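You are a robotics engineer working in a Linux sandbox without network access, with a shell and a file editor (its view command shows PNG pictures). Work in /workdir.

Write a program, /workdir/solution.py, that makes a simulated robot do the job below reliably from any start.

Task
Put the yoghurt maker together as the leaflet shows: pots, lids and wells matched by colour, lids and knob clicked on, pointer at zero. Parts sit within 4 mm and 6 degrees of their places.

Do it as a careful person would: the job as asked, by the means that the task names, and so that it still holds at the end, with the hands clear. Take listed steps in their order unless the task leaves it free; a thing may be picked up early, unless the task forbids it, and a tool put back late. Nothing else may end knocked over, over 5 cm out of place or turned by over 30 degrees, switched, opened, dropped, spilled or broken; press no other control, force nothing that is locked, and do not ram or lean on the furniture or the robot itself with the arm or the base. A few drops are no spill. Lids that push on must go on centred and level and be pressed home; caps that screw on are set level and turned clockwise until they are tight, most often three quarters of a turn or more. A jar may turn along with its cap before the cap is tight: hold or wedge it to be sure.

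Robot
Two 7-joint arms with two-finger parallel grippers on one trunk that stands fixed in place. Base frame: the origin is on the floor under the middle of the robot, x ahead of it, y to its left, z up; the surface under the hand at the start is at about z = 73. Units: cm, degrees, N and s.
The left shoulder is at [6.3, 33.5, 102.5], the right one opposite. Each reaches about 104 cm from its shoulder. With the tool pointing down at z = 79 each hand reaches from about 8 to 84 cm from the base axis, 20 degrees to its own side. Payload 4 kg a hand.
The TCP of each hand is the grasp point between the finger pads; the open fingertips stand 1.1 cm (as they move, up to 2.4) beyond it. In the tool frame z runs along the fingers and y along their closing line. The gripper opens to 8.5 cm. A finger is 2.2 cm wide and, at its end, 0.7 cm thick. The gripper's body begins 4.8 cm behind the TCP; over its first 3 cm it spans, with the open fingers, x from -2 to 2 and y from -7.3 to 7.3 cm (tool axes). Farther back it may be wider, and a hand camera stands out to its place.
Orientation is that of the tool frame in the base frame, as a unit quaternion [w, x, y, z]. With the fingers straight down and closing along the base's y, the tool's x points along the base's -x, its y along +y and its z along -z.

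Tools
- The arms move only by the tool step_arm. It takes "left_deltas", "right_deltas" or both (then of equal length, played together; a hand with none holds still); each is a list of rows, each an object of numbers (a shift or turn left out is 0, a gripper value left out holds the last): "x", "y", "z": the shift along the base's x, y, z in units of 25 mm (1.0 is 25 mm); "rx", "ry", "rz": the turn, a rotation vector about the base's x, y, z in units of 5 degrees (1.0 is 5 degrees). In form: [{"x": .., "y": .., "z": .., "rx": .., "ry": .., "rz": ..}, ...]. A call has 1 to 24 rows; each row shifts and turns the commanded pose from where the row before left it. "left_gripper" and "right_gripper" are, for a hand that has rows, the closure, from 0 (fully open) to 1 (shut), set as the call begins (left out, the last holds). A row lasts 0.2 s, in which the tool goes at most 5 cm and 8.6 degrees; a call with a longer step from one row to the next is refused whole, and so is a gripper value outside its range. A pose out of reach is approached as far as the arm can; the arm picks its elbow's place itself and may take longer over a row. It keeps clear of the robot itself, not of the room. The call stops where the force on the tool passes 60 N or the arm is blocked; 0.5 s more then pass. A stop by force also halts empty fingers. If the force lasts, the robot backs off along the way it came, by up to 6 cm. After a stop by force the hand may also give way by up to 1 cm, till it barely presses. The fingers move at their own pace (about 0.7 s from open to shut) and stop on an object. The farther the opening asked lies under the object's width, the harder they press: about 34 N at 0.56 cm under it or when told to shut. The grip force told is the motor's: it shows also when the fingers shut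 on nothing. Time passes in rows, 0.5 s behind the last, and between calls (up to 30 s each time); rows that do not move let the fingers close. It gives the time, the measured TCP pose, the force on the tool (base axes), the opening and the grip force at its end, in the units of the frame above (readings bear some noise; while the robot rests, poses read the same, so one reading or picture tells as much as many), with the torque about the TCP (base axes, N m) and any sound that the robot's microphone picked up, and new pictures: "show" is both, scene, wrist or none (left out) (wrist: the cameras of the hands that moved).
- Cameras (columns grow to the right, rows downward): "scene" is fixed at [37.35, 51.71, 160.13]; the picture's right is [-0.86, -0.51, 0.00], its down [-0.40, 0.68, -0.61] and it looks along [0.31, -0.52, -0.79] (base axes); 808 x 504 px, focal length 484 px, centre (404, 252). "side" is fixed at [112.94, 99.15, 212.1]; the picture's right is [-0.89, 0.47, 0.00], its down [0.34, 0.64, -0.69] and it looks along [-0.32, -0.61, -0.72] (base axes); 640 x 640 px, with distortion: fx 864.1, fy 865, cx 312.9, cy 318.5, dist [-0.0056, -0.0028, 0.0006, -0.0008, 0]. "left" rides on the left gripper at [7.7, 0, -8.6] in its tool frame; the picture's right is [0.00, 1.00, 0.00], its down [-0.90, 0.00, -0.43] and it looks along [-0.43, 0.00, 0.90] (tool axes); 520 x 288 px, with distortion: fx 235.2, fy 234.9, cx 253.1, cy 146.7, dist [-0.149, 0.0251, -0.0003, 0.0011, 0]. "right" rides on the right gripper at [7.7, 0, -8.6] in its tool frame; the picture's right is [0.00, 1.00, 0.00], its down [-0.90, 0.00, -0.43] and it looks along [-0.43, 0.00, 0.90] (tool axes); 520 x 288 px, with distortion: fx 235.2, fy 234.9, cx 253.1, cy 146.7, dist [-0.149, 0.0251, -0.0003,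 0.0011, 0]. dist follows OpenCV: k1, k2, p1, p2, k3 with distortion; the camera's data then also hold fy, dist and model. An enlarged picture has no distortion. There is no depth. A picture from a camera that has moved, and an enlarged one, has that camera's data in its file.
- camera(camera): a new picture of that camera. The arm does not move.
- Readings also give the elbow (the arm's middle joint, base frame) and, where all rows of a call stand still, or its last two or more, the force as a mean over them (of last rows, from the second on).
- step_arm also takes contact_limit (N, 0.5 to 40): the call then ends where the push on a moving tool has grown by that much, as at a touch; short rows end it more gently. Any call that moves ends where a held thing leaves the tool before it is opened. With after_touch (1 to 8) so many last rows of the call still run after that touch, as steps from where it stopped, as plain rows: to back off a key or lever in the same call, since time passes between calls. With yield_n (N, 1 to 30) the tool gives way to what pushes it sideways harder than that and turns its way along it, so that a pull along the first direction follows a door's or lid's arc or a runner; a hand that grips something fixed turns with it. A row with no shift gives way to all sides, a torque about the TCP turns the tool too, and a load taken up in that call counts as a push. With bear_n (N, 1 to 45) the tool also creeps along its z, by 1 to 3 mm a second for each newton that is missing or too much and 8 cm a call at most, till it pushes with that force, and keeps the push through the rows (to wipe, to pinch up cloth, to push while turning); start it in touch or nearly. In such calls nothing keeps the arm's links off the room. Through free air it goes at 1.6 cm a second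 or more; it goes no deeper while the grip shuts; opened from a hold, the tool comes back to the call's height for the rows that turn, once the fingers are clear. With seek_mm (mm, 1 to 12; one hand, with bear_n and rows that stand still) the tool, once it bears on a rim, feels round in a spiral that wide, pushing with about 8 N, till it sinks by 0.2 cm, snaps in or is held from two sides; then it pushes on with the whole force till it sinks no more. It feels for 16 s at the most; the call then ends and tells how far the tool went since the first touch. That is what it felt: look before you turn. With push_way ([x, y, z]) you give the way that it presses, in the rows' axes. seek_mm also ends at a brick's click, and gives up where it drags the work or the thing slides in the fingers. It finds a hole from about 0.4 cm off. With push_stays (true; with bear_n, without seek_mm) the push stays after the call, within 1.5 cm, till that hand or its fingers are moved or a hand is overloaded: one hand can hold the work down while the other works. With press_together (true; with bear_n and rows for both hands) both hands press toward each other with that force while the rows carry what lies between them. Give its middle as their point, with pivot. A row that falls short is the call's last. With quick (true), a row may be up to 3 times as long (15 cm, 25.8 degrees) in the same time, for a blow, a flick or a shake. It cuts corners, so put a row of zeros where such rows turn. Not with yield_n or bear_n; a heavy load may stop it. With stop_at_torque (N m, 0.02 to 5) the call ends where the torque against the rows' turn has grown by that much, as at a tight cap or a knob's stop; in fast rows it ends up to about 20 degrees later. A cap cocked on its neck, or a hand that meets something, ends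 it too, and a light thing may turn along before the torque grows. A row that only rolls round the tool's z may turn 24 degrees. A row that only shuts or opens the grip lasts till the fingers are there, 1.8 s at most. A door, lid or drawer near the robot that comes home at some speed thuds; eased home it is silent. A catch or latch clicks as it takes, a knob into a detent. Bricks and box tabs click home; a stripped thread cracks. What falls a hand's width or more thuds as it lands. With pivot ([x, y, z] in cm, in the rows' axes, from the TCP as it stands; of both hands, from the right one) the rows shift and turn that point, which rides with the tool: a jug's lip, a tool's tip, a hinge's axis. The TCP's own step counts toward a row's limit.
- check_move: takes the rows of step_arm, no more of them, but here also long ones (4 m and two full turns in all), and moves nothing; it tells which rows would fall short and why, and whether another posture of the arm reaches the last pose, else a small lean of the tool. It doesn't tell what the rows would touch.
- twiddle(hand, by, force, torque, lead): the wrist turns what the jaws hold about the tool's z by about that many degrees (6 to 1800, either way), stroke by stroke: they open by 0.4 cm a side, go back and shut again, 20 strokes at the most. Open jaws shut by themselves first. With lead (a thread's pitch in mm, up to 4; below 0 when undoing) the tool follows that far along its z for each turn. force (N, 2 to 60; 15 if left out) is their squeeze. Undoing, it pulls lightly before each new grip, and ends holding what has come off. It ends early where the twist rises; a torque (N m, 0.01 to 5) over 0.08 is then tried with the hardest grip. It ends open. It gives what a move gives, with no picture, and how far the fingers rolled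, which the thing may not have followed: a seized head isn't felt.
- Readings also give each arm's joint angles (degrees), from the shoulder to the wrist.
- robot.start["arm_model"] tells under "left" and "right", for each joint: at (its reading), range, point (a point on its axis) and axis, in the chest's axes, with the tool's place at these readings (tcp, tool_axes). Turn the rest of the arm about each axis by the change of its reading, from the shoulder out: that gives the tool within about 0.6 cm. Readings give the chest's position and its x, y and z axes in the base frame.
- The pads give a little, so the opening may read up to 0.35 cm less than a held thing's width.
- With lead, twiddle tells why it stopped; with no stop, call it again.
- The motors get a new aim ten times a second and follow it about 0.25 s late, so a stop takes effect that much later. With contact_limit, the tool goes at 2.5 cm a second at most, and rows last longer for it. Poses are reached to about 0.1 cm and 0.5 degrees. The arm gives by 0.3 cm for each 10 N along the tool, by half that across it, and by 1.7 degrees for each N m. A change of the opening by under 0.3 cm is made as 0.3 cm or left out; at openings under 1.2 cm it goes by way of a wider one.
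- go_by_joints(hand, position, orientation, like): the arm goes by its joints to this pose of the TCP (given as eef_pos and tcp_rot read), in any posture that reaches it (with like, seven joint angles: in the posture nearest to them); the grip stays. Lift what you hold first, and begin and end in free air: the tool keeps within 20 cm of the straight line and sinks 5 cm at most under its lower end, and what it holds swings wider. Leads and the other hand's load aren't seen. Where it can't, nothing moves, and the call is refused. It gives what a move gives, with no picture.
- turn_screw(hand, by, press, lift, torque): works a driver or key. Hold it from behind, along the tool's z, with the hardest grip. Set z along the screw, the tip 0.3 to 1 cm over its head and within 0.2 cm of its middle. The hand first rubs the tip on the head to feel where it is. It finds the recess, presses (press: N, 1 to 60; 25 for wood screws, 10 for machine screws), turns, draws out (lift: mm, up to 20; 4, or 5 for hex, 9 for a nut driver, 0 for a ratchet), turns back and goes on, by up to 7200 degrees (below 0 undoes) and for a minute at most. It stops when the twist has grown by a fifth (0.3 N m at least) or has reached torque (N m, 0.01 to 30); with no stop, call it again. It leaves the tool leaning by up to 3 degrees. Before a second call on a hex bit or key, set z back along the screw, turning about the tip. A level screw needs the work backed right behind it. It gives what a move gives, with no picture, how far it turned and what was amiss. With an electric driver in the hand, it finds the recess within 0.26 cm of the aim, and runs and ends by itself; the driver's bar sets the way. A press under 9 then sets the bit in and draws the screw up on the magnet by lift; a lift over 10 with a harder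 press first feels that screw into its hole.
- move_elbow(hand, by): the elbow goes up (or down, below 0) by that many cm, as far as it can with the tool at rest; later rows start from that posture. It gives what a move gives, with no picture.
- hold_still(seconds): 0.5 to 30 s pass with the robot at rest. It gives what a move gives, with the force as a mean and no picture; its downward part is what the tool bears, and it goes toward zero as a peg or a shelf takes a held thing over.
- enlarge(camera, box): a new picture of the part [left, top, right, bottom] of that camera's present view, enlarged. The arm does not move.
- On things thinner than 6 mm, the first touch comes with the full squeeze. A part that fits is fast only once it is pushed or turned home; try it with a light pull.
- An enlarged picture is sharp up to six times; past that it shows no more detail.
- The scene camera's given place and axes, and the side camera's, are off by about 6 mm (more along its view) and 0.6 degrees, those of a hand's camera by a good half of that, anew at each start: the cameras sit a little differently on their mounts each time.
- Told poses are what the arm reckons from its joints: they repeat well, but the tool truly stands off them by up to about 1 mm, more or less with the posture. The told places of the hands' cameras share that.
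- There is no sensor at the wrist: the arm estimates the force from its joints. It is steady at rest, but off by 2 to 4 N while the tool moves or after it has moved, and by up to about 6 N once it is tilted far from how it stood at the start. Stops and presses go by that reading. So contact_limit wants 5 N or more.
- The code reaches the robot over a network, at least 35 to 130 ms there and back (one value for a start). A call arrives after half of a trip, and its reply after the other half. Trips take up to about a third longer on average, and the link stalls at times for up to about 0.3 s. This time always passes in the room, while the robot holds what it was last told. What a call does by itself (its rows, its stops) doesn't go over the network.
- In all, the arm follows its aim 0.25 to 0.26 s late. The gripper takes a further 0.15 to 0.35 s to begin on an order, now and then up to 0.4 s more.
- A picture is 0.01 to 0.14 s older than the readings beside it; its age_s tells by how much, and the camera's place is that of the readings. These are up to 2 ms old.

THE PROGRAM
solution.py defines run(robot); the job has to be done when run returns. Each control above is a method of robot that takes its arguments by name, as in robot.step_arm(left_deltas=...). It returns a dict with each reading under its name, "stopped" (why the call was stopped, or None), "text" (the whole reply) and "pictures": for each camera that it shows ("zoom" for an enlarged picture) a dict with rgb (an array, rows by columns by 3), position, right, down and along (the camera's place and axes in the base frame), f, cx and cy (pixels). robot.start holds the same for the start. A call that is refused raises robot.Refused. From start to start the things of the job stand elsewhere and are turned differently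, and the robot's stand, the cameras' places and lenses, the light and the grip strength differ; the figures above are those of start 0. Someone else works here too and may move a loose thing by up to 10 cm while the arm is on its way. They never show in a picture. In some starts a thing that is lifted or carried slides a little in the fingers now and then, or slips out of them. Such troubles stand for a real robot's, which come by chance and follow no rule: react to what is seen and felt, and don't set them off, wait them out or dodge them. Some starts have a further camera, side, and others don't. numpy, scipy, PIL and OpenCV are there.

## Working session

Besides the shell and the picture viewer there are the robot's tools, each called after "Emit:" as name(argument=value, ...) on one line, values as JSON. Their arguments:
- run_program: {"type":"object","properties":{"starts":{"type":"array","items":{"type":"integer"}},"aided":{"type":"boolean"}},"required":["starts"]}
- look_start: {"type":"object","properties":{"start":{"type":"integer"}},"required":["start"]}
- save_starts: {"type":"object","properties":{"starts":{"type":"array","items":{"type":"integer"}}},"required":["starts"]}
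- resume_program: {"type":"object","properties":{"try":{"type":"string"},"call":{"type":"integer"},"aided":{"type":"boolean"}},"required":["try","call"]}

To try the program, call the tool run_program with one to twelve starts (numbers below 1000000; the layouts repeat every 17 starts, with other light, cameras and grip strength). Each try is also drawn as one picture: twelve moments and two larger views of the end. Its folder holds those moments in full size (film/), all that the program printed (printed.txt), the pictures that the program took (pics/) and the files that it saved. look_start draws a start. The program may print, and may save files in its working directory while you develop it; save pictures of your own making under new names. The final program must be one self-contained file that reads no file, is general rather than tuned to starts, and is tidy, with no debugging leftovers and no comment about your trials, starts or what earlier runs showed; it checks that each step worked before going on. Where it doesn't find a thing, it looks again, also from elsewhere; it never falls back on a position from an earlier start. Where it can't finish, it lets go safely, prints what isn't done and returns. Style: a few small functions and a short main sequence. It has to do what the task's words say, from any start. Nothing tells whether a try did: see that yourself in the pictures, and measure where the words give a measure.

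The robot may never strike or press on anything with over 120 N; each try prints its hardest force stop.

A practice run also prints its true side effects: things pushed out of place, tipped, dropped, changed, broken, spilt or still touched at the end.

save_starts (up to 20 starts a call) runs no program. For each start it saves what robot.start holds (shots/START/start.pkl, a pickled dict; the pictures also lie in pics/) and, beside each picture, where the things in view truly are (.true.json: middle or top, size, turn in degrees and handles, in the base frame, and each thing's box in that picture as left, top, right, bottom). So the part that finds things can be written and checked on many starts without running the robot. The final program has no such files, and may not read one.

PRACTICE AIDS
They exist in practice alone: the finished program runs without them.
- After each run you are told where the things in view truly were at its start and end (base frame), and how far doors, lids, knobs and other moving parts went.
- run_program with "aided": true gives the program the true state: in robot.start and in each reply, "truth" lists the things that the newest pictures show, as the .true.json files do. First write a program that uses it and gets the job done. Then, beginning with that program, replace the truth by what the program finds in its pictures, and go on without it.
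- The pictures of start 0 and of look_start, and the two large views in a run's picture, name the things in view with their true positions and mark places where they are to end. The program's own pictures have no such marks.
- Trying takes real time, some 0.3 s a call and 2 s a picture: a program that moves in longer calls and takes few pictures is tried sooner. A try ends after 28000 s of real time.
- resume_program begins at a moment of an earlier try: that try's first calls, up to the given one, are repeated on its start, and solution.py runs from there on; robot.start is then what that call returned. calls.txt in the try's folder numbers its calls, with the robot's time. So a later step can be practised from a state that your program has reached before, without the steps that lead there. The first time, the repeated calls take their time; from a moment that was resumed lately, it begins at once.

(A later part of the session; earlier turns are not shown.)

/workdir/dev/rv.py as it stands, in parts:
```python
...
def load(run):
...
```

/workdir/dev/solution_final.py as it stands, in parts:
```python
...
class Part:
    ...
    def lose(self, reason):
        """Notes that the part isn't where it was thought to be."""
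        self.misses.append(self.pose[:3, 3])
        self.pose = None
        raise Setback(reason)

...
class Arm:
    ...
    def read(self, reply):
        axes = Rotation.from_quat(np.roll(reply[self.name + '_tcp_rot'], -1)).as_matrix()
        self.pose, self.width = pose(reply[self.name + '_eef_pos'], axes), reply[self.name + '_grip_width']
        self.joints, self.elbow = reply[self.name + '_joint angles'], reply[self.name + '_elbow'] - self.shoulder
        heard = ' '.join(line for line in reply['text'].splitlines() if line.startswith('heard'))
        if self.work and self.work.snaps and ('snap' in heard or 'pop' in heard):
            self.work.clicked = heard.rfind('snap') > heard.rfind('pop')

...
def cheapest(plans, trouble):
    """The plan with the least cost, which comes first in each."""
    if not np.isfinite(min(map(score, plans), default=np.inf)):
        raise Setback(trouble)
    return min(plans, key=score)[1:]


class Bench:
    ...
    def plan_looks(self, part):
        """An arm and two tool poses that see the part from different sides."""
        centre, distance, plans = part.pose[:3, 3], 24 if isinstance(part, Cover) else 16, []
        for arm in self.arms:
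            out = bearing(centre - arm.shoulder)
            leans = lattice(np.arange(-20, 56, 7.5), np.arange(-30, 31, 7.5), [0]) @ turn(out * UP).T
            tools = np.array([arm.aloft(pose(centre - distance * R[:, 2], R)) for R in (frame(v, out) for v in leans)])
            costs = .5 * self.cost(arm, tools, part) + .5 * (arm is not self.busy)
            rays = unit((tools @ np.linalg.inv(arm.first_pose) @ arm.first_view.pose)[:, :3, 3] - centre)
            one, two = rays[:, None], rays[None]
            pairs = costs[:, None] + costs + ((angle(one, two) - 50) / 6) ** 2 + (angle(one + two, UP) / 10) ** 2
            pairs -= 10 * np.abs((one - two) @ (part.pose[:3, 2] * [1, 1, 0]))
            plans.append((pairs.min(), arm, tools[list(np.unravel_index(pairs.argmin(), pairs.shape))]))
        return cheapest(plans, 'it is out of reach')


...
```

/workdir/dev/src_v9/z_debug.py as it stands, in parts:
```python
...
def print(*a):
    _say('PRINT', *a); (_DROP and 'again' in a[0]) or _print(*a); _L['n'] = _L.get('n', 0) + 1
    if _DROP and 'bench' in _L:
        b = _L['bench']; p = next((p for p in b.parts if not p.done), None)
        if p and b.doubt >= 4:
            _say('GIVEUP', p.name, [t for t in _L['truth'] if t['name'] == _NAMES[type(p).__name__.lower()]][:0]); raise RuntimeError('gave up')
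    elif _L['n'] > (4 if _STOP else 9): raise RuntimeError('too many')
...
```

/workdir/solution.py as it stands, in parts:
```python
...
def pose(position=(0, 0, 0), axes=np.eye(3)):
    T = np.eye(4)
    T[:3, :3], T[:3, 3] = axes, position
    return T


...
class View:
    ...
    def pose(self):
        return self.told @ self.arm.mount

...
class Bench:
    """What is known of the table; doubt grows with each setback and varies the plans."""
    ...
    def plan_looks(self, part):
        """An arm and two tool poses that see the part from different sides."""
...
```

View /workdir/dev/m185.png

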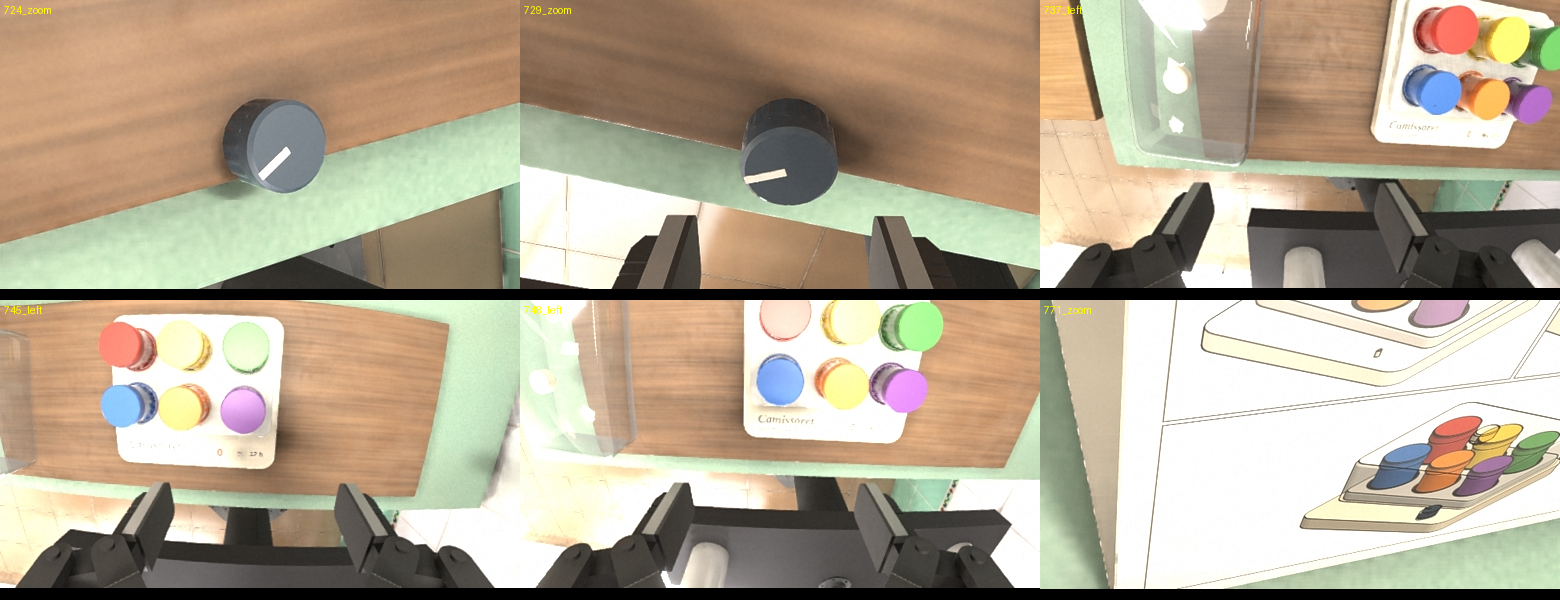

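```bash
cd /workdir && grep -l "knob: it slipped" runs/*/printed.txt; echo; grep -h "slipped out" runs/*/printed.txt | sed 's/.*\(pot\|lid\|knob\|cover\): it slipped.*/\1/' | sort | uniq -c; echo; grep -l "out of reach" runs/*/printed.txt; echo; cat src/z_debug.py | head -90
```

```text
runs/022_start46/printed.txt
runs/034_start99/printed.txt
runs/049_start185/printed.txt

      1 cover
      3 knob
      6 lid
     23 pot

runs/049_start185/printed.txt



# ======================= dev logging =======================
import pickle as _pk, time as _time, traceback as _tb
_L = dict(views=[], events=[], truth=[], out=[], tag='start', clock=0, ncall=0, T={})
_NAMES = {'pot': 'yoghurt pot', 'lid': 'pot lid', 'knob': 'timer knob', 'cover': 'clear cover'}
_print = print
_DROP = 0
_STOP = None
_RNG = np.random.default_rng()
def _say(*a):
    _L['out'].append(f"[{_L['ncall']:3d} {_L['clock']:5.0f}] " + ' '.join(str(x) for x in a))
def print(*a):
    _say('PRINT', *a); (_DROP and 'again' in a[0]) or _print(*a); _L['n'] = _L.get('n', 0) + 1
    if _DROP and 'bench' in _L:
        b = _L['bench']; p = next((p for p in b.parts if not p.done), None)
        if p and b.doubt >= 4:
            _say('GIVEUP', p.name, [t for t in _L['truth'] if t['name'] == _NAMES[type(p).__name__.lower()]][:0]); raise RuntimeError('gave up')
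    elif _L['n'] > (4 if _STOP else 9): raise RuntimeError('too many')
def _r(v, n=2): return np.round(np.asarray(v, float), n).tolist()
def _err(part, T):
    c = T[:3, 3] - (4.4 * T[:3, 2] if isinstance(part, Cover) else 0)
    ts = [t for t in _L['truth'] if t['name'] == _NAMES[type(part).__name__.lower()]]
    if not ts: return f'at {_r(c,1)} tilt {angle(T[:3,2],UP):.0f}'
    t = min(ts, key=lambda t: np.linalg.norm(c - t['centre']))
    s = f"at {_r(c,1)} err {_r(c - t['centre'])} tilt {angle(T[:3,2],UP):.1f}/{t['tilt']}"
    if isinstance(part, Knob): s += f" yawerr {wrap(bearing(T[:3,0]) - t['yaw'] - 180):.1f}"
    if isinstance(part, Cover): s += f" yawerr {wrap(2 * (bearing(T[:3,1]) - t['yaw'])) / 2:.1f}"
    return s
class _Robot:
    def __init__(s, robot): s._r, s.start, s.Refused = robot, robot.start, robot.Refused
    def __getattr__(s, name):
        f = getattr(s._r, name)
        def call(**k):
            _L['ncall'] += 1
            if name == 'step_arm' and _DROP and _L['tag'][0] == 'seat' and _L.get('drop') is not None and 'contact_limit' not in k and 'bear_n' not in k:
                h = 'left' if 'left_deltas' in k else 'right'; rows = k[h + '_deltas']
                if _L['drop'] < len(rows):
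                    n = _L['drop']; _L['drop'] = None
                    if n: f(**{h + '_deltas': rows[:n]})
                    r = f(**{h + "_deltas": rows[n:n + 2], h + "_gripper": .1}); _say('DROP', _L['tag'][1], r[h + '_eef_pos'], r['text'].count('thud'))
                    k = {h + '_deltas': [{}], h + '_gripper': 1.0}
                else: _L['drop'] -= len(rows)
            r = f(**k); _L['clock'] = r.get('clock', _L['clock'])
            if r.get('pictures') and 'truth' in r: _L['truth'] = r['truth']
            if name in ('move_elbow', 'go_by_joints'): _L.setdefault('moves', []).append(f"{_L['ncall']} {name} {k['hand']} {r[k['hand'] + '_joint angles']}")
            if name == 'step_arm':
                h = 'left' if 'left_deltas' in k else 'right'
                heard = [l for l in r['text'].splitlines() if l.startswith('heard') or 'since the first touch' in l]
                _L.setdefault('moves', []).append(f"{_L['ncall']} {_L['clock']:.0f} {_L['tag']} {h} {r[h + '_eef_pos']} J {r[h + '_joint angles']} n {len(k[h + '_deltas'])}")
                if r['stopped'] or heard or 'bear_n' in k:
                    _say('     ', h, {a: b for a, b in k.items() if a in ('bear_n', 'contact_limit', 'seek_mm')}, r[h + '_eef_pos'], 'w', r[h + '_grip_width'], 'F', _r(r[h + '_contact_force'], 0), heard, (r['stopped'] or '').split(': ')[-1][:40])
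            return r
        return call
_look = Arm.look
def _look2(self, target=None, size=0):
    v = _look(self, target, size)
    _L['views'].append(dict(v.picture, tag=_L['tag'], hand=self.name, P=self.pose[:3, 3], R=self.pose[:3, :3], w=self.width, truth=_L['truth'], mount=self.mount, white=self.white, target=target, call=_L['ncall'], held=self.held if self.part else None,
                            poses={p.name: p.pose for p in _L['bench'].parts}, maker=_L['bench'].maker))
    return v
Arm.look = _look2
_binit = Bench.__init__
def _binit2(self, robot):
    _binit(self, robot); _L['bench'] = self
Bench.__init__ = _binit2
def _wrapm(cls, name):
    f = getattr(cls, name)
    def g(self, *a):
        r = f(self, *a); _L['best'] = max(_L.get('best', 0), r[0]); return r
    setattr(cls, name, g)
_wrapm(Part, 'refine'); _wrapm(Cover, 'refine')
def _wrapf(cls):
    f = cls.fit_edges
    def g(self, T, *a):
        r = f(self, T, *a)
        if _L['tag'][0] in ('pick', 'press_home'): _L['best'] = r[0]; _L['shift'] = _r((r[1] - T)[:2, 3])
        return r
    cls.fit_edges = g
_wrapf(Part); _wrapf(Pot)
def _wrap(name, after):
    f = globals()[name]
    def g(*a):
        part = next((x for x in a if isinstance(x, Part)), None) or next((x.part for x in a if isinstance(x, Arm)), None)
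        old = _L['tag']; _L['tag'] = (name, part.name if part else None); _L['best'] = 0; t = _time.process_time()
        arm = next((x for x in a if isinstance(x, Arm)), None); before = arm.held if arm else None
        if name == 'seat': _L['drop'] = int(_RNG.integers(2, 5)) if _RNG.uniform() < _DROP * (2 if part.name in ("knob", "cover") else 1) and not _L['bench'].doubt else None
        try: r = f(*a)
        except Exception as e:
            _say(name, part.name if part else '', 'RAISED', repr(e), f"best {_L['best']:.2f}"); raise
        finally: _L['tag'] = old
```

```bash
cd /workdir && python - <<'EOF'
p='src/e_plan.py'
s=open(p).read()
old="        return cheapest(plans, 'it is out of reach')\n"
new="""        cost, arm, tools = min(plans, key=score)
        if not np.isfinite(cost):
            part.lose('it is out of reach')
        return arm, tools
"""
assert s.count(old)==1
open(p,'w').write(s.replace(old,new))
EOF
dev/build.sh final && diff dev/solution_final.py solution.py; cp -r src dev/src_v10; md5sum solution.py
```

```text
1134 solution.py
877c877,880
<         return cheapest(plans, 'it is out of reach')
---
>         cost, arm, tools = min(plans, key=score)
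>         if not np.isfinite(cost):
>             part.lose('it is out of reach')
>         return arm, tools
8ad6376bc3102df2f74dba19241cb3e6  solution.py
```

Emit:
run_program(starts=[185,186,187,188,189,190,191,192,193,194,195,196])

```text
start 185: the program ran to its end; ended at 1126 s after 788 calls; force stops 0; side effects: none; picture: runs/050_start185/film.png
truly, at the start (base frame, cm): yoghurt pot middle [73.2, -19.1, 75.7], turned 89.0 degrees; yoghurt pot middle [51.5, -29.8, 77.9], turned 19.0 degrees; yoghurt pot middle [65.2, -8.5, 77.9], turned 62.0 degrees; yoghurt pot middle [51.5, -9.5, 77.9], turned -90.0 degrees; yoghurt pot middle [51.5, -18.0, 77.9], turned -90.0 degrees; yoghurt pot middle [65.3, -26.5, 77.9], turned 179.0 degrees; clear cover middle [49.7, 51.8, 79.7], turned -5.0 degrees; pot lid middle [44.4, 29.7, 75.2], turned -90.0 degrees; pot lid middle [41.5, -9.5, 75.2], turned -90.0 degrees; pot lid middle [39.0, -20.1, 75.2], turned -107.0 degrees; pot lid middle [53.3, 29.7, 75.2], turned -90.0 degrees; pot lid middle [57.6, 37.6, 75.2], turned -179.0 degrees; pot lid middle [41.6, -29.9, 75.2], turned 15.0 degrees; timer knob middle [34.6, 29.7, 75.4], turned -61.0 degrees; yoghurt maker base middle [51.1, 10.5, 76.7], turned -90.0 degrees; yoghurt maker board middle [50.0, 10.5, 73.7], turned -90.0 degrees
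truly, at the end (base frame, cm): yoghurt pot middle [57.5, 18.6, 80.5], turned 108.0 degrees; yoghurt pot middle [57.5, 10.6, 80.5], turned 139.0 degrees; yoghurt pot middle [57.5, 2.6, 80.5], turned 79.0 degrees; yoghurt pot middle [49.6, 18.6, 80.5], turned -90.0 degrees; yoghurt pot middle [49.6, 10.5, 80.5], turned -92.0 degrees; yoghurt pot middle [49.7, 2.5, 80.5], turned -150.0 degrees; clear cover middle [53.5, 10.6, 82.3], turned -90.0 degrees; pot lid middle [57.5, 18.6, 83.5], turned -105.0 degrees; pot lid middle [57.5, 10.6, 83.5], turned -101.0 degrees; pot lid middle [57.5, 2.6, 83.5], turned -33.0 degrees; pot lid middle [49.6, 18.6, 83.5], turned 163.0 degrees; pot lid middle [49.6, 10.5, 83.5], turned 61.0 degrees; pot lid middle [49.7, 2.5, 83.5], turned 30.0 degrees; timer knob middle [41.9, 3.0, 78.1], turned -90.0 degrees; yoghurt maker base middle [51.1, 10.5, 76.7], turned -90.0 degrees; yoghurt maker board middle [50.0, 10.5, 73.7], turned -90.0 degrees
green pot: it has moved; looking again
orange lid: it is not where it was; looking again
The yoghurt maker is put together.

start 186: the program ran to its end; ended at 889 s after 620 calls; force stops 0; side effects: none; picture: runs/050_start186/film.png
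truly, at the start (base frame, cm): yoghurt pot middle [69.8, -27.7, 77.0], turned -127.0 degrees; yoghurt pot middle [51.5, -31.5, 77.9], turned -90.0 degrees; yoghurt pot middle [60.9, -18.1, 77.9], turned 140.0 degrees; yoghurt pot middle [51.5, -14.5, 77.9], turned -90.0 degrees; yoghurt pot middle [51.5, -23.0, 77.9], turned -90.0 degrees; yoghurt pot middle [61.7, -37.4, 77.9], turned 15.0 degrees; clear cover middle [50.1, 47.2, 79.7], turned 38.0 degrees; pot lid middle [44.8, 27.0, 75.2], turned 99.0 degrees; pot lid middle [41.5, -14.5, 75.2], turned -90.0 degrees; pot lid middle [41.5, -23.0, 75.2], turned -90.0 degrees; pot lid middle [53.3, 24.7, 75.2], turned -90.0 degrees; pot lid middle [63.9, 26.8, 75.2], turned -125.0 degrees; pot lid middle [42.5, -36.7, 75.2], turned -160.0 degrees; timer knob middle [34.6, 21.9, 75.4], turned 85.0 degrees; yoghurt maker base middle [51.1, 5.5, 76.7], turned -90.0 degrees; yoghurt maker board middle [50.0, 5.5, 73.7], turned -90.0 degrees
truly, at the end (base frame, cm): yoghurt pot middle [57.4, 13.5, 80.5], turned -57.0 degrees; yoghurt pot middle [57.5, 5.6, 80.5], turned -75.0 degrees; yoghurt pot middle [57.4, -2.4, 80.5], turned 155.0 degrees; yoghurt pot middle [49.6, 13.5, 80.5], turned -75.0 degrees; yoghurt pot middle [49.5, 5.5, 80.5], turned -90.0 degrees; yoghurt pot middle [49.7, -2.5, 80.5], turned 44.0 degrees; clear cover middle [53.6, 5.4, 82.3], turned -90.0 degrees; pot lid middle [57.4, 13.5, 83.5], turned 81.0 degrees; pot lid middle [57.5, 5.6, 83.5], turned -72.0 degrees; pot lid middle [57.4, -2.4, 83.5], turned -28.0 degrees; pot lid middle [49.6, 13.5, 83.5], turned -90.0 degrees; pot lid middle [49.5, 5.5, 83.5], turned -123.0 degrees; pot lid middle [49.7, -2.5, 83.5], turned -131.0 degrees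; timer knob middle [41.9, -2.0, 78.1], turned -91.0 degrees
The yoghurt maker is put together.

start 187: the program ran to its end; ended at 1095 s after 739 calls; force stops 0; side effects: none; picture: runs/050_start187/film.png
truly, at the start (base frame, cm): yoghurt pot middle [78.6, -34.9, 77.9], turned 106.0 degrees; yoghurt pot middle [67.9, -59.3, 75.7], turned -180.0 degrees; yoghurt pot middle [86.8, -31.1, 76.4], turned 29.0 degrees; yoghurt pot middle [66.5, -29.5, 77.9], turned -90.0 degrees; yoghurt pot middle [68.7, -38.1, 77.9], turned 146.0 degrees; yoghurt pot middle [80.9, -46.6, 77.9], turned -173.0 degrees; clear cover middle [61.7, 26.8, 79.7], turned -180.0 degrees; pot lid middle [59.4, 9.7, 75.2], turned -90.0 degrees; pot lid middle [58.0, -27.8, 75.2], turned -99.0 degrees; pot lid middle [58.2, -38.7, 75.2], turned -69.0 degrees; pot lid middle [68.3, 9.7, 75.2], turned -90.0 degrees; pot lid middle [77.2, 9.7, 75.2], turned -90.0 degrees; pot lid middle [55.4, -51.4, 75.2], turned -167.0 degrees; timer knob middle [48.8, -6.1, 75.4], turned -111.0 degrees; yoghurt maker base middle [66.1, -9.5, 76.7], turned -90.0 degrees; yoghurt maker board middle [65.0, -9.5, 73.7], turned -90.0 degrees
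truly, at the end (base frame, cm): yoghurt pot middle [72.3, -1.4, 80.5], turned 166.0 degrees; yoghurt pot middle [72.4, -9.4, 80.5], turned 166.0 degrees; yoghurt pot middle [72.4, -17.4, 80.5], turned 90.0 degrees; yoghurt pot middle [64.6, -1.4, 80.5], turned -26.0 degrees; yoghurt pot middle [64.6, -9.4, 80.5], turned -140.0 degrees; yoghurt pot middle [64.6, -17.4, 80.5], turned -172.0 degrees; clear cover middle [68.6, -9.4, 82.3], turned 90.0 degrees; pot lid middle [72.3, -1.4, 83.5], turned -105.0 degrees; pot lid middle [72.4, -9.4, 83.5], turned 8.0 degrees; pot lid middle [72.4, -17.4, 83.5], turned -69.0 degrees; pot lid middle [64.6, -1.4, 83.5], turned -74.0 degrees; pot lid middle [64.6, -9.4, 83.5], turned -104.0 degrees; pot lid middle [64.6, -17.4, 83.5], turned -104.0 degrees; timer knob middle [56.9, -17.0, 78.1], turned -86.0 degrees
blue pot: it has moved; looking again
The yoghurt maker is put together.

start 188: the program ran to its end; ended at 908 s after 632 calls; force stops 0; side effects: none; picture: runs/050_start188/film.png
truly, at the start (base frame, cm): yoghurt pot middle [75.3, -18.0, 76.4], turned -150.0 degrees; yoghurt pot middle [61.8, -35.1, 77.9], turned -84.0 degrees; yoghurt pot middle [66.8, -12.6, 77.9], turned 108.0 degrees; yoghurt pot middle [56.5, -14.5, 77.9], turned -90.0 degrees; yoghurt pot middle [56.5, -23.0, 77.9], turned -90.0 degrees; yoghurt pot middle [70.8, -33.1, 77.9], turned -135.0 degrees; clear cover middle [51.1, 44.9, 79.7], turned -80.0 degrees; pot lid middle [50.1, 23.9, 75.2], turned 77.0 degrees; pot lid middle [46.5, -14.5, 75.2], turned -90.0 degrees; pot lid middle [46.5, -23.0, 75.2], turned -90.0 degrees; pot lid middle [58.3, 24.7, 75.2], turned -90.0 degrees; pot lid middle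 [66.9, 32.3, 75.2], turned -92.0 degrees; pot lid middle [50.8, -35.6, 75.2], turned 64.0 degrees; timer knob middle [43.8, 22.1, 75.4], turned 178.0 degrees; yoghurt maker base middle [56.1, 5.5, 76.7], turned -90.0 degrees; yoghurt maker board middle [55.0, 5.5, 73.7], turned -90.0 degrees
truly, at the end (base frame, cm): yoghurt pot middle [62.3, 13.5, 80.5], turned -90.0 degrees; yoghurt pot middle [62.4, 5.5, 80.5], turned -22.0 degrees; yoghurt pot middle [62.5, -2.5, 80.5], turned 93.0 degrees; yoghurt pot middle [54.6, 13.5, 80.5], turned -90.0 degrees; yoghurt pot middle [54.5, 5.5, 80.5], turned -90.0 degrees; yoghurt pot middle [54.6, -2.5, 80.5], turned -105.0 degrees; clear cover middle [58.5, 5.5, 82.3], turned -90.0 degrees; pot lid middle [62.3, 13.5, 83.5], turned -41.0 degrees; pot lid middle [62.4, 5.5, 83.5], turned 2.0 degrees; pot lid middle [62.5, -2.5, 83.5], turned -90.0 degrees; pot lid middle [54.6, 13.5, 83.5], turned 168.0 degrees; pot lid middle [54.6, 5.5, 83.5], turned -132.0 degrees; pot lid middle [54.6, -2.5, 83.5], turned 107.0 degrees; timer knob middle [46.9, -2.0, 78.1], turned -89.0 degrees
The yoghurt maker is put together.

start 189: the program ran to its end; ended at 960 s after 663 calls; force stops 0; side effects: none; picture: runs/050_start189/film.png
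truly, at the start (base frame, cm): yoghurt pot middle [62.7, -38.6, 77.9], turned -123.0 degrees; yoghurt pot middle [50.2, -51.4, 77.9], turned 33.0 degrees; yoghurt pot middle [60.5, -29.5, 77.9], turned -90.0 degrees; yoghurt pot middle [51.5, -29.5, 77.9], turned -90.0 degrees; yoghurt pot middle [51.5, -38.0, 77.9], turned -90.0 degrees; yoghurt pot middle [64.2, -46.8, 77.9], turned -98.0 degrees; clear cover middle [45.4, 26.4, 79.7], turned 15.0 degrees; pot lid middle [44.4, 9.7, 75.2], turned -90.0 degrees; pot lid middle [43.8, -29.1, 75.2], turned 2.0 degrees; pot lid middle [41.5, -38.0, 75.2], turned -90.0 degrees; pot lid middle [53.3, 9.7, 75.2], turned -90.0 degrees; pot lid middle [62.2, 9.7, 75.2], turned -90.0 degrees; pot lid middle [41.5, -46.5, 75.2], turned -90.0 degrees; timer knob middle [35.3, -5.0, 75.4], turned -8.0 degrees; yoghurt maker base middle [51.1, -9.5, 76.7], turned -90.0 degrees; yoghurt maker board middle [50.0, -9.5, 73.7], turned -90.0 degrees
truly, at the end (base frame, cm): yoghurt pot middle [57.4, -1.5, 80.5], turned -33.0 degrees; yoghurt pot middle [57.4, -9.5, 80.5], turned 108.0 degrees; yoghurt pot middle [57.5, -17.4, 80.5], turned -46.0 degrees; yoghurt pot middle [49.6, -1.6, 80.5], turned -45.0 degrees; yoghurt pot middle [49.6, -9.5, 80.5], turned 0.0 degrees; yoghurt pot middle [49.6, -17.5, 80.5], turned -73.0 degrees; clear cover middle [53.6, -9.4, 82.3], turned -90.0 degrees; pot lid middle [57.4, -1.5, 83.5], turned -121.0 degrees; pot lid middle [57.4, -9.5, 83.5], turned 32.0 degrees; pot lid middle [57.5, -17.4, 83.5], turned 3.0 degrees; pot lid middle [49.6, -1.6, 83.5], turned -107.0 degrees; pot lid middle [49.6, -9.5, 83.5], turned -90.0 degrees; pot lid middle [49.6, -17.5, 83.5], turned -30.0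 degrees; timer knob middle [41.9, -17.0, 78.1], turned -90.0 degrees; yoghurt maker base middle [51.1, -9.5, 76.7], turned -90.0 degrees; yoghurt maker board middle [50.0, -9.5, 73.7], turned -90.0 degrees
cover: it slipped out of the fingers; looking again
The yoghurt maker is put together.

start 190: the program ran to its end; ended at 983 s after 659 calls; force stops 0; side effects: none; picture: runs/050_start190/film.png
truly, at the start (base frame, cm): yoghurt pot middle [60.5, -23.0, 77.9], turned -90.0 degrees; yoghurt pot middle [50.6, -35.6, 77.9], turned 93.0 degrees; yoghurt pot middle [60.5, -14.5, 77.9], turned -90.0 degrees; yoghurt pot middle [51.5, -14.5, 77.9], turned -90.0 degrees; yoghurt pot middle [51.5, -23.0, 77.9], turned -90.0 degrees; yoghurt pot middle [60.7, -34.8, 77.9], turned -143.0 degrees; clear cover middle [54.3, 48.3, 79.7], turned 106.0 degrees; pot lid middle [44.4, 24.7, 75.2], turned -90.0 degrees; pot lid middle [39.5, -13.7, 75.2], turned 50.0 degrees; pot lid middle [36.9, -23.8, 75.2], turned 33.0 degrees; pot lid middle [53.3, 24.7, 75.2], turned -90.0 degrees; pot lid middle [62.2, 24.7, 75.2], turned -90.0 degrees; pot lid middle [39.1, -33.4, 75.2], turned -46.0 degrees; timer knob middle [34.5, 10.4, 75.4], turned -87.0 degrees; yoghurt maker base middle [51.1, 5.5, 76.7], turned -90.0 degrees; yoghurt maker board middle [50.0, 5.5, 73.7], turned -90.0 degrees
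truly, at the end (base frame, cm): yoghurt pot middle [57.5, 13.5, 80.5], turned -59.0 degrees; yoghurt pot middle [57.5, 5.5, 80.5], turned 153.0 degrees; yoghurt pot middle [57.4, -2.5, 80.5], turned -106.0 degrees; yoghurt pot middle [49.7, 13.5, 80.5], turned -75.0 degrees; yoghurt pot middle [49.7, 5.5, 80.5], turned -89.0 degrees; yoghurt pot middle [49.7, -2.5, 80.5], turned -86.0 degrees; clear cover middle [53.5, 5.5, 82.3], turned 90.0 degrees; pot lid middle [57.5, 13.5, 83.5], turned -105.0 degrees; pot lid middle [57.5, 5.5, 83.5], turned 64.0 degrees; pot lid middle [57.4, -2.5, 83.5], turned 123.0 degrees; pot lid middle [49.7, 13.5, 83.5], turned -93.0 degrees; pot lid middle [49.7, 5.5, 83.5], turned 178.0 degrees; pot lid middle [49.7, -2.5, 83.5], turned -3.0 degrees; timer knob middle [41.9, -2.0, 78.1], turned -90.0 degrees
purple pot: it has moved; looking again
The yoghurt maker is put together.

start 191: the program ran to its end; ended at 960 s after 667 calls; force stops 0; side effects: none; picture: runs/050_start191/film.png
truly, at the start (base frame, cm): yoghurt pot middle [74.9, -24.1, 77.9], turned -116.0 degrees; yoghurt pot middle [61.4, -34.1, 77.9], turned -134.0 degrees; yoghurt pot middle [74.8, -13.5, 77.9], turned -63.0 degrees; yoghurt pot middle [65.4, -13.8, 77.9], turned -42.0 degrees; yoghurt pot middle [64.0, -23.9, 77.9], turned 147.0 degrees; yoghurt pot middle [72.9, -36.5, 77.9], turned -137.0 degrees; clear cover middle [60.7, 47.1, 79.7], turned 40.0 degrees; pot lid middle [49.2, 26.5, 75.2], turned 0.0 degrees; pot lid middle [46.1, -14.1, 75.2], turned 68.0 degrees; pot lid middle [50.4, -25.4, 75.2], turned 31.0 degrees; pot lid middle [63.3, 24.7, 75.2], turned -90.0 degrees; pot lid middle [74.8, 25.9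, 75.2], turned -84.0 degrees; pot lid middle [52.6, -34.8, 75.2], turned -104.0 degrees; timer knob middle [42.3, 13.2, 74.7], turned -30.0 degrees; yoghurt maker base middle [61.1, 5.5, 76.7], turned -90.0 degrees; yoghurt maker board middle [60.0, 5.5, 73.7], turned -90.0 degrees
truly, at the end (base frame, cm): yoghurt pot middle [67.5, 13.6, 80.5], turned -72.0 degrees; yoghurt pot middle [67.5, 5.6, 80.5], turned -103.0 degrees; yoghurt pot middle [67.5, -2.4, 80.5], turned -33.0 degrees; yoghurt pot middle [59.7, 13.6, 80.5], turned -27.0 degrees; yoghurt pot middle [59.6, 5.5, 80.5], turned 163.0 degrees; yoghurt pot middle [59.7, -2.4, 80.5], turned -107.0 degrees; clear cover middle [63.5, 5.6, 82.3], turned -89.0 degrees; pot lid middle [67.5, 13.6, 83.5], turned -47.0 degrees; pot lid middle [67.5, 5.6, 83.5], turned 84.0 degrees; pot lid middle [67.5, -2.4, 83.5], turned 136.0 degrees; pot lid middle [59.7, 13.6, 83.5], turned 162.0 degrees; pot lid middle [59.6, 5.5, 83.5], turned -112.0 degrees; pot lid middle [59.7, -2.4, 83.5], turned -59.0 degrees; timer knob middle [51.9, -2.0, 78.1], turned -89.0 degrees
The yoghurt maker is put together.

start 192: the program ran to its end; ended at 1126 s after 739 calls; force stops 0; side effects: none; picture: runs/050_start192/film.png
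truly, at the start (base frame, cm): yoghurt pot middle [79.2, -21.4, 76.4], turned -12.0 degrees; yoghurt pot middle [59.2, -29.1, 77.9], turned -90.0 degrees; yoghurt pot middle [79.8, -7.2, 76.9], turned 123.0 degrees; yoghurt pot middle [61.5, -9.5, 77.9], turned -90.0 degrees; yoghurt pot middle [59.8, -18.6, 77.9], turned 85.0 degrees; yoghurt pot middle [74.9, -31.2, 77.9], turned 5.0 degrees; clear cover middle [57.0, 47.6, 79.7], turned -10.0 degrees; pot lid middle [54.5, 31.3, 75.2], turned -93.0 degrees; pot lid middle [53.6, -8.5, 75.2], turned 115.0 degrees; pot lid middle [51.5, -18.0, 75.2], turned -90.0 degrees; pot lid middle [63.3, 29.7, 75.2], turned -90.0 degrees; pot lid middle [72.2, 29.7, 75.2], turned -90.0 degrees; pot lid middle [50.5, -30.0, 75.2], turned 50.0 degrees; timer knob middle [45.2, 15.3, 75.4], turned -26.0 degrees; yoghurt maker base middle [61.1, 10.5, 76.7], turned -90.0 degrees; yoghurt maker board middle [60.0, 10.5, 73.7], turned -90.0 degrees
truly, at the end (base frame, cm): yoghurt pot middle [67.4, 18.5, 80.5], turned 78.0 degrees; yoghurt pot middle [67.4, 10.6, 80.5], turned 13.0 degrees; yoghurt pot middle [67.3, 2.5, 80.5], turned 93.0 degrees; yoghurt pot middle [59.6, 18.5, 80.5], turned -75.0 degrees; yoghurt pot middle [59.6, 10.6, 80.5], turned 100.0 degrees; yoghurt pot middle [59.6, 2.6, 80.5], turned 31.0 degrees; clear cover middle [63.5, 10.5, 82.3], turned -91.0 degrees; pot lid middle [67.4, 18.5, 83.5], turned -169.0 degrees; pot lid middle [67.4, 10.6, 83.5], turned 132.0 degrees; pot lid middle [67.3, 2.5, 83.5], turned -90.0 degrees; pot lid middle [59.6, 18.5, 83.5], turned 167.0 degrees; pot lid middle [59.6, 10.6, 83.5], turned -165.0 degrees; pot lid middle [59.6, 2.6, 83.5], turned 95.0 degrees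; timer knob middle [51.9, 3.0, 78.1], turned -89.0 degrees; yoghurt maker base middle [61.1, 10.5, 76.7], turned -90.0 degrees
yellow pot: it slipped out of the fingers; looking again
blue pot: it has moved; looking again
The yoghurt maker is put together.

start 193: the program ran to its end; ended at 890 s after 612 calls; force stops 0; side effects: none; picture: runs/050_start193/film.png
truly, at the start (base frame, cm): yoghurt pot middle [64.8, -23.2, 77.9], turned 84.0 degrees; yoghurt pot middle [52.3, -34.9, 77.9], turned 120.0 degrees; yoghurt pot middle [69.5, -8.9, 76.4], turned 53.0 degrees; yoghurt pot middle [51.5, -14.5, 77.9], turned -90.0 degrees; yoghurt pot middle [51.5, -23.0, 77.9], turned -90.0 degrees; yoghurt pot middle [63.0, -32.7, 77.9], turned 46.0 degrees; clear cover middle [51.2, 41.3, 79.7], turned -178.0 degrees; pot lid middle [44.4, 24.7, 75.2], turned -90.0 degrees; pot lid middle [41.5, -14.5, 75.2], turned -90.0 degrees; pot lid middle [41.5, -23.0, 75.2], turned -90.0 degrees; pot lid middle [54.1, 25.9, 75.2], turned -17.0 degrees; pot lid middle [62.2, 24.7, 75.2], turned -90.0 degrees; pot lid middle [43.0, -31.2, 75.2], turned 38.0 degrees; timer knob middle [33.6, 30.1, 75.4], turned 17.0 degrees; yoghurt maker base middle [51.1, 5.5, 76.7], turned -90.0 degrees; yoghurt maker board middle [50.0, 5.5, 73.7], turned -90.0 degrees
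truly, at the end (base frame, cm): yoghurt pot middle [57.3, 13.5, 80.5], turned 115.0 degrees; yoghurt pot middle [57.4, 5.6, 80.5], turned 180.0 degrees; yoghurt pot middle [57.4, -2.5, 80.5], turned 23.0 degrees; yoghurt pot middle [49.5, 13.5, 80.5], turned -75.0 degrees; yoghurt pot middle [49.6, 5.5, 80.5], turned -89.0 degrees; yoghurt pot middle [49.7, -2.5, 80.5], turned 76.0 degrees; clear cover middle [53.4, 5.4, 82.3], turned 90.0 degrees; pot lid middle [57.3, 13.5, 83.5], turned -90.0 degrees; pot lid middle [57.4, 5.6, 83.5], turned -72.0 degrees; pot lid middle [57.4, -2.5, 83.5], turned 61.0 degrees; pot lid middle [49.5, 13.5, 83.5], turned -16.0 degrees; pot lid middle [49.6, 5.5, 83.5], turned -91.0 degrees; pot lid middle [49.7, -2.5, 83.5], turned 83.0 degrees; timer knob middle [41.9, -2.0, 78.1], turned -90.0 degrees
The yoghurt maker is put together.

start 194: the program ran to its end; ended at 1074 s after 721 calls; force stops 0; side effects: none; picture: runs/050_start194/film.png
truly, at the start (base frame, cm): yoghurt pot middle [64.5, -20.1, 77.9], turned -171.0 degrees; yoghurt pot middle [56.5, -31.5, 77.9], turned -90.0 degrees; yoghurt pot middle [74.9, -17.6, 76.4], turned -177.0 degrees; yoghurt pot middle [55.4, -14.9, 77.9], turned -31.0 degrees; yoghurt pot middle [56.5, -23.0, 77.9], turned -90.0 degrees; yoghurt pot middle [67.0, -35.7, 77.9], turned -145.0 degrees; clear cover middle [52.7, 43.6, 79.7], turned 89.0 degrees; pot lid middle [49.4, 24.7, 75.2], turned -90.0 degrees; pot lid middle [46.5, -14.5, 75.2], turned -90.0 degrees; pot lid middle [46.5, -23.0, 75.2], turned -90.0 degrees; pot lid middle [58.3, 24.7, 75.2], turned -90.0 degrees; pot lid middle [67.2, 24.7, 75.2], turned -90.0 degrees; pot lid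 middle [47.3, -36.9, 75.2], turned 127.0 degrees; timer knob middle [36.7, 11.2, 74.5], turned -92.0 degrees; yoghurt maker base middle [56.1, 5.5, 76.7], turned -90.0 degrees; yoghurt maker board middle [55.0, 5.5, 73.7], turned -90.0 degrees
truly, at the end (base frame, cm): yoghurt pot middle [62.3, 13.5, 80.5], turned -140.0 degrees; yoghurt pot middle [62.3, 5.6, 80.5], turned -75.0 degrees; yoghurt pot middle [62.4, -2.4, 80.5], turned -162.0 degrees; yoghurt pot middle [54.5, 13.5, 80.5], turned 29.0 degrees; yoghurt pot middle [54.5, 5.5, 80.5], turned -105.0 degrees; yoghurt pot middle [54.6, -2.4, 80.5], turned -129.0 degrees; clear cover middle [58.7, 5.5, 82.3], turned 90.0 degrees; pot lid middle [62.3, 13.5, 83.5], turned -90.0 degrees; pot lid middle [62.3, 5.6, 83.5], turned 2.0 degrees; pot lid middle [62.4, -2.4, 83.5], turned -88.0 degrees; pot lid middle [54.5, 13.5, 83.5], turned 163.0 degrees; pot lid middle [54.5, 5.5, 83.5], turned 180.0 degrees; pot lid middle [54.6, -2.4, 83.5], turned 175.0 degrees; timer knob middle [46.9, -2.0, 78.1], turned -92.0 degrees
The yoghurt maker is put together.

start 195: the program ran to its end; ended at 1229 s after 790 calls; force stops 0; side effects: none; picture: runs/050_start195/film.png
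truly, at the start (base frame, cm): yoghurt pot middle [66.5, -26.6, 77.9], turned -104.0 degrees; yoghurt pot middle [64.3, -34.3, 77.9], turned -98.0 degrees; yoghurt pot middle [79.0, -18.9, 75.7], turned -98.0 degrees; yoghurt pot middle [59.7, -18.0, 77.9], turned 5.0 degrees; yoghurt pot middle [54.1, -27.9, 77.9], turned -2.0 degrees; yoghurt pot middle [78.5, -37.1, 75.7], turned 87.0 degrees; clear cover middle [51.2, 46.6, 79.7], turned 85.0 degrees; pot lid middle [49.4, 24.7, 75.2], turned -90.0 degrees; pot lid middle [46.5, -14.5, 75.2], turned -90.0 degrees; pot lid middle [46.5, -23.0, 75.2], turned -90.0 degrees; pot lid middle [58.3, 24.7, 75.2], turned -90.0 degrees; pot lid middle [67.1, 29.5, 75.2], turned -156.0 degrees; pot lid middle [48.2, -36.4, 75.2], turned 18.0 degrees; timer knob middle [36.7, 20.0, 74.5], turned -90.0 degrees; yoghurt maker base middle [56.1, 5.5, 76.7], turned -90.0 degrees; yoghurt maker board middle [55.0, 5.5, 73.7], turned -90.0 degrees
truly, at the end (base frame, cm): yoghurt pot middle [62.4, 13.4, 80.5], turned -59.0 degrees; yoghurt pot middle [62.4, 5.6, 80.5], turned -82.0 degrees; yoghurt pot middle [62.4, -2.5, 80.5], turned -105.0 degrees; yoghurt pot middle [54.6, 13.5, 80.5], turned -40.0 degrees; yoghurt pot middle [54.6, 5.4, 80.5], turned 28.0 degrees; yoghurt pot middle [54.5, -2.5, 80.5], turned 150.0 degrees; clear cover middle [58.5, 5.4, 82.3], turned 90.0 degrees; pot lid middle [62.4, 13.4, 83.5], turned -105.0 degrees; pot lid middle [62.4, 5.6, 83.5], turned -150.0 degrees; pot lid middle [62.4, -2.5, 83.5], turned 3.0 degrees; pot lid middle [54.7, 13.5, 83.7], turned 79.0 degrees; pot lid middle [54.6, 5.4, 83.5], turned 157.0 degrees; pot lid middle [54.5, -2.5, 83.5], turned 63.0 degrees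; timer knob middle [46.9, -2.0, 78.1], turned -90.0 degrees
The yoghurt maker is put together.

start 196: the program ran to its end; ended at 926 s after 654 calls; force stops 0; side effects: none; picture: runs/050_start196/film.png
truly, at the start (base frame, cm): yoghurt pot middle [71.4, -40.6, 76.4], turned -44.0 degrees; yoghurt pot middle [51.5, -46.5, 77.9], turned -90.0 degrees; yoghurt pot middle [69.2, -23.1, 76.4], turned 25.0 degrees; yoghurt pot middle [51.5, -29.5, 77.9], turned -90.0 degrees; yoghurt pot middle [51.5, -38.0, 77.9], turned -90.0 degrees; yoghurt pot middle [60.5, -46.5, 77.9], turned -90.0 degrees; clear cover middle [42.6, 28.3, 79.7], turned -92.0 degrees; pot lid middle [44.4, 9.7, 75.2], turned -90.0 degrees; pot lid middle [41.5, -29.5, 75.2], turned -90.0 degrees; pot lid middle [41.5, -38.0, 75.2], turned -90.0 degrees; pot lid middle [53.3, 9.7, 75.2], turned -90.0 degrees; pot lid middle [62.2, 9.7, 75.2], turned -90.0 degrees; pot lid middle [41.5, -46.5, 75.2], turned -90.0 degrees; timer knob middle [35.9, 5.4, 75.4], turned -15.0 degrees; yoghurt maker base middle [51.1, -9.5, 76.7], turned -90.0 degrees; yoghurt maker board middle [50.0, -9.5, 73.7], turned -90.0 degrees
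truly, at the end (base frame, cm): yoghurt pot middle [57.5, -1.4, 80.5], turned 16.0 degrees; yoghurt pot middle [57.3, -9.4, 80.5], turned 15.0 degrees; yoghurt pot middle [57.4, -17.5, 80.5], turned -35.0 degrees; yoghurt pot middle [49.6, -1.4, 80.5], turned -123.0 degrees; yoghurt pot middle [49.6, -9.4, 80.5], turned 0.0 degrees; yoghurt pot middle [49.6, -17.4, 80.5], turned -54.0 degrees; clear cover middle [53.5, -9.6, 82.3], turned -91.0 degrees; pot lid middle [57.5, -1.4, 83.5], turned -90.0 degrees; pot lid middle [57.3, -9.4, 83.5], turned -44.0 degrees; pot lid middle [57.4, -17.5, 83.5], turned 2.0 degrees; pot lid middle [49.6, -1.4, 83.5], turned -119.0 degrees; pot lid middle [49.6, -9.4, 83.5], turned -89.0 degrees; pot lid middle [49.6, -17.4, 83.5], turned -30.0 degrees; timer knob middle [41.9, -17.0, 78.1], turned -91.0 degrees; yoghurt maker base middle [51.1, -9.5, 76.7], turned -90.0 degrees; yoghurt maker board middle [50.0, -9.5, 73.7], turned -90.0 degrees
blue pot: it has moved; looking again
The yoghurt maker is put together.
```

```bash
cd /workdir && python - <<'EOF'
import pickle, glob, types, numpy as np, solution as s
start = pickle.load(open(sorted(glob.glob('shots/*/start.pkl'))[0], 'rb'))
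bench = s.Bench(types.SimpleNamespace(start=start))
bench.maker = s.pose((53.5, 10.5, s.TRAY))
knob = bench.parts[-2]
for spot in [(36, 25, 75.4), (140, 70, 75.4)]:
    knob.pose = s.pose(spot)
    try:
        arm, tools = bench.plan_looks(knob); print(spot, 'planned with', arm.name, len(tools), 'misses', len(knob.misses))
    except s.Setback as e:
        print(spot, 'Setback:', e, '| pose', knob.pose, 'misses', knob.misses)
EOF
md5sum solution.py runs/050_start196/solution.py; awk 'length>120' solution.py | wc -l; grep -nE "open\(|pickle|truth|debug" solution.py | wc -l
```

```text
(36, 25, 75.4) planned with left 2 misses 0
(140, 70, 75.4) Setback: it is out of reach | pose None misses [array([140. ,  70. ,  75.4])]
8ad6376bc3102df2f74dba19241cb3e6  solution.py
8ad6376bc3102df2f74dba19241cb3e6  runs/050_start196/solution.py
0
0
```

View /workdir/runs/050_start189/film.png

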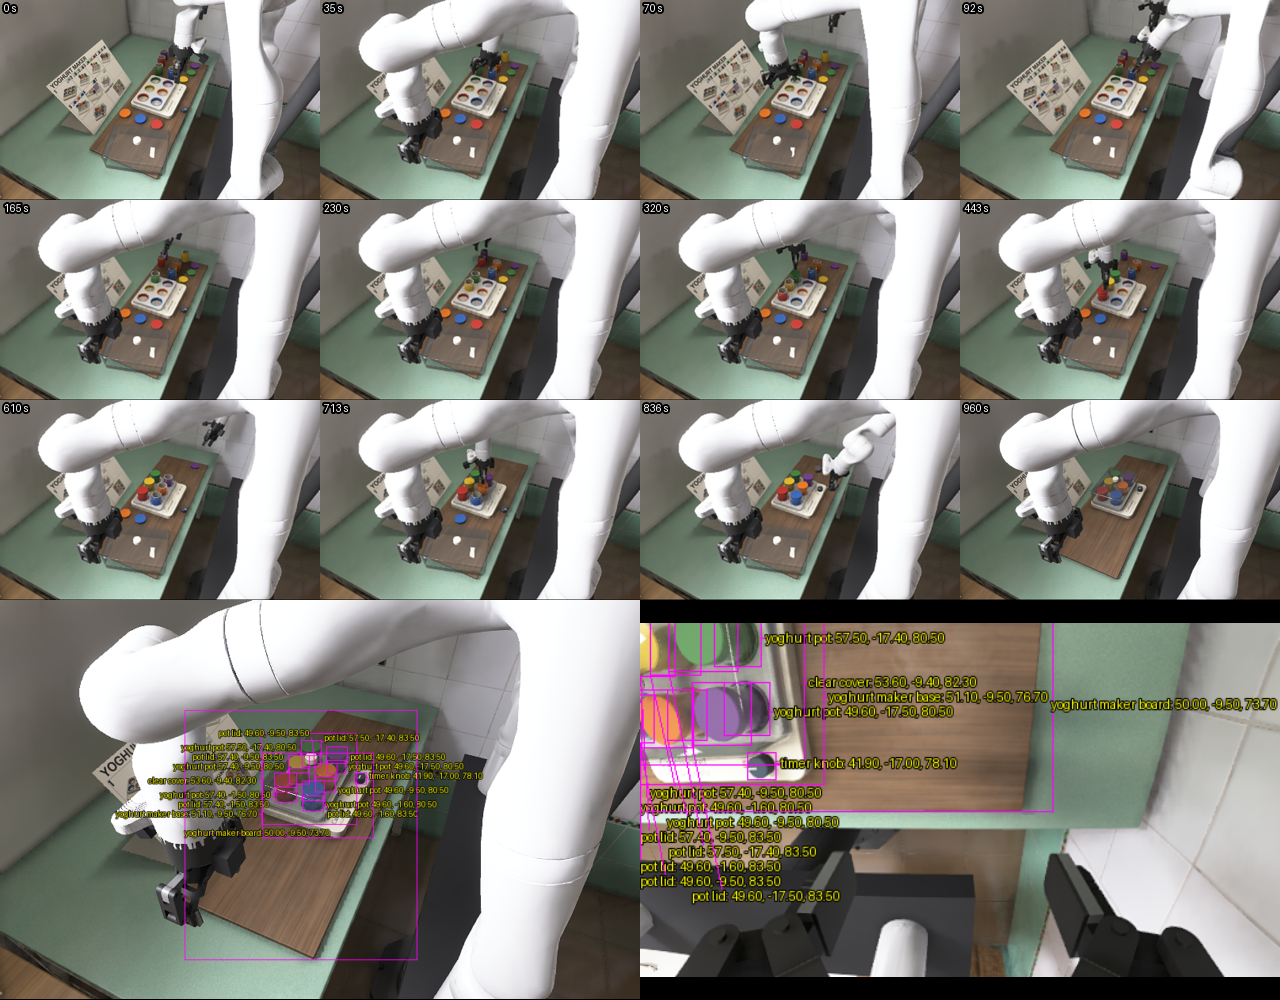

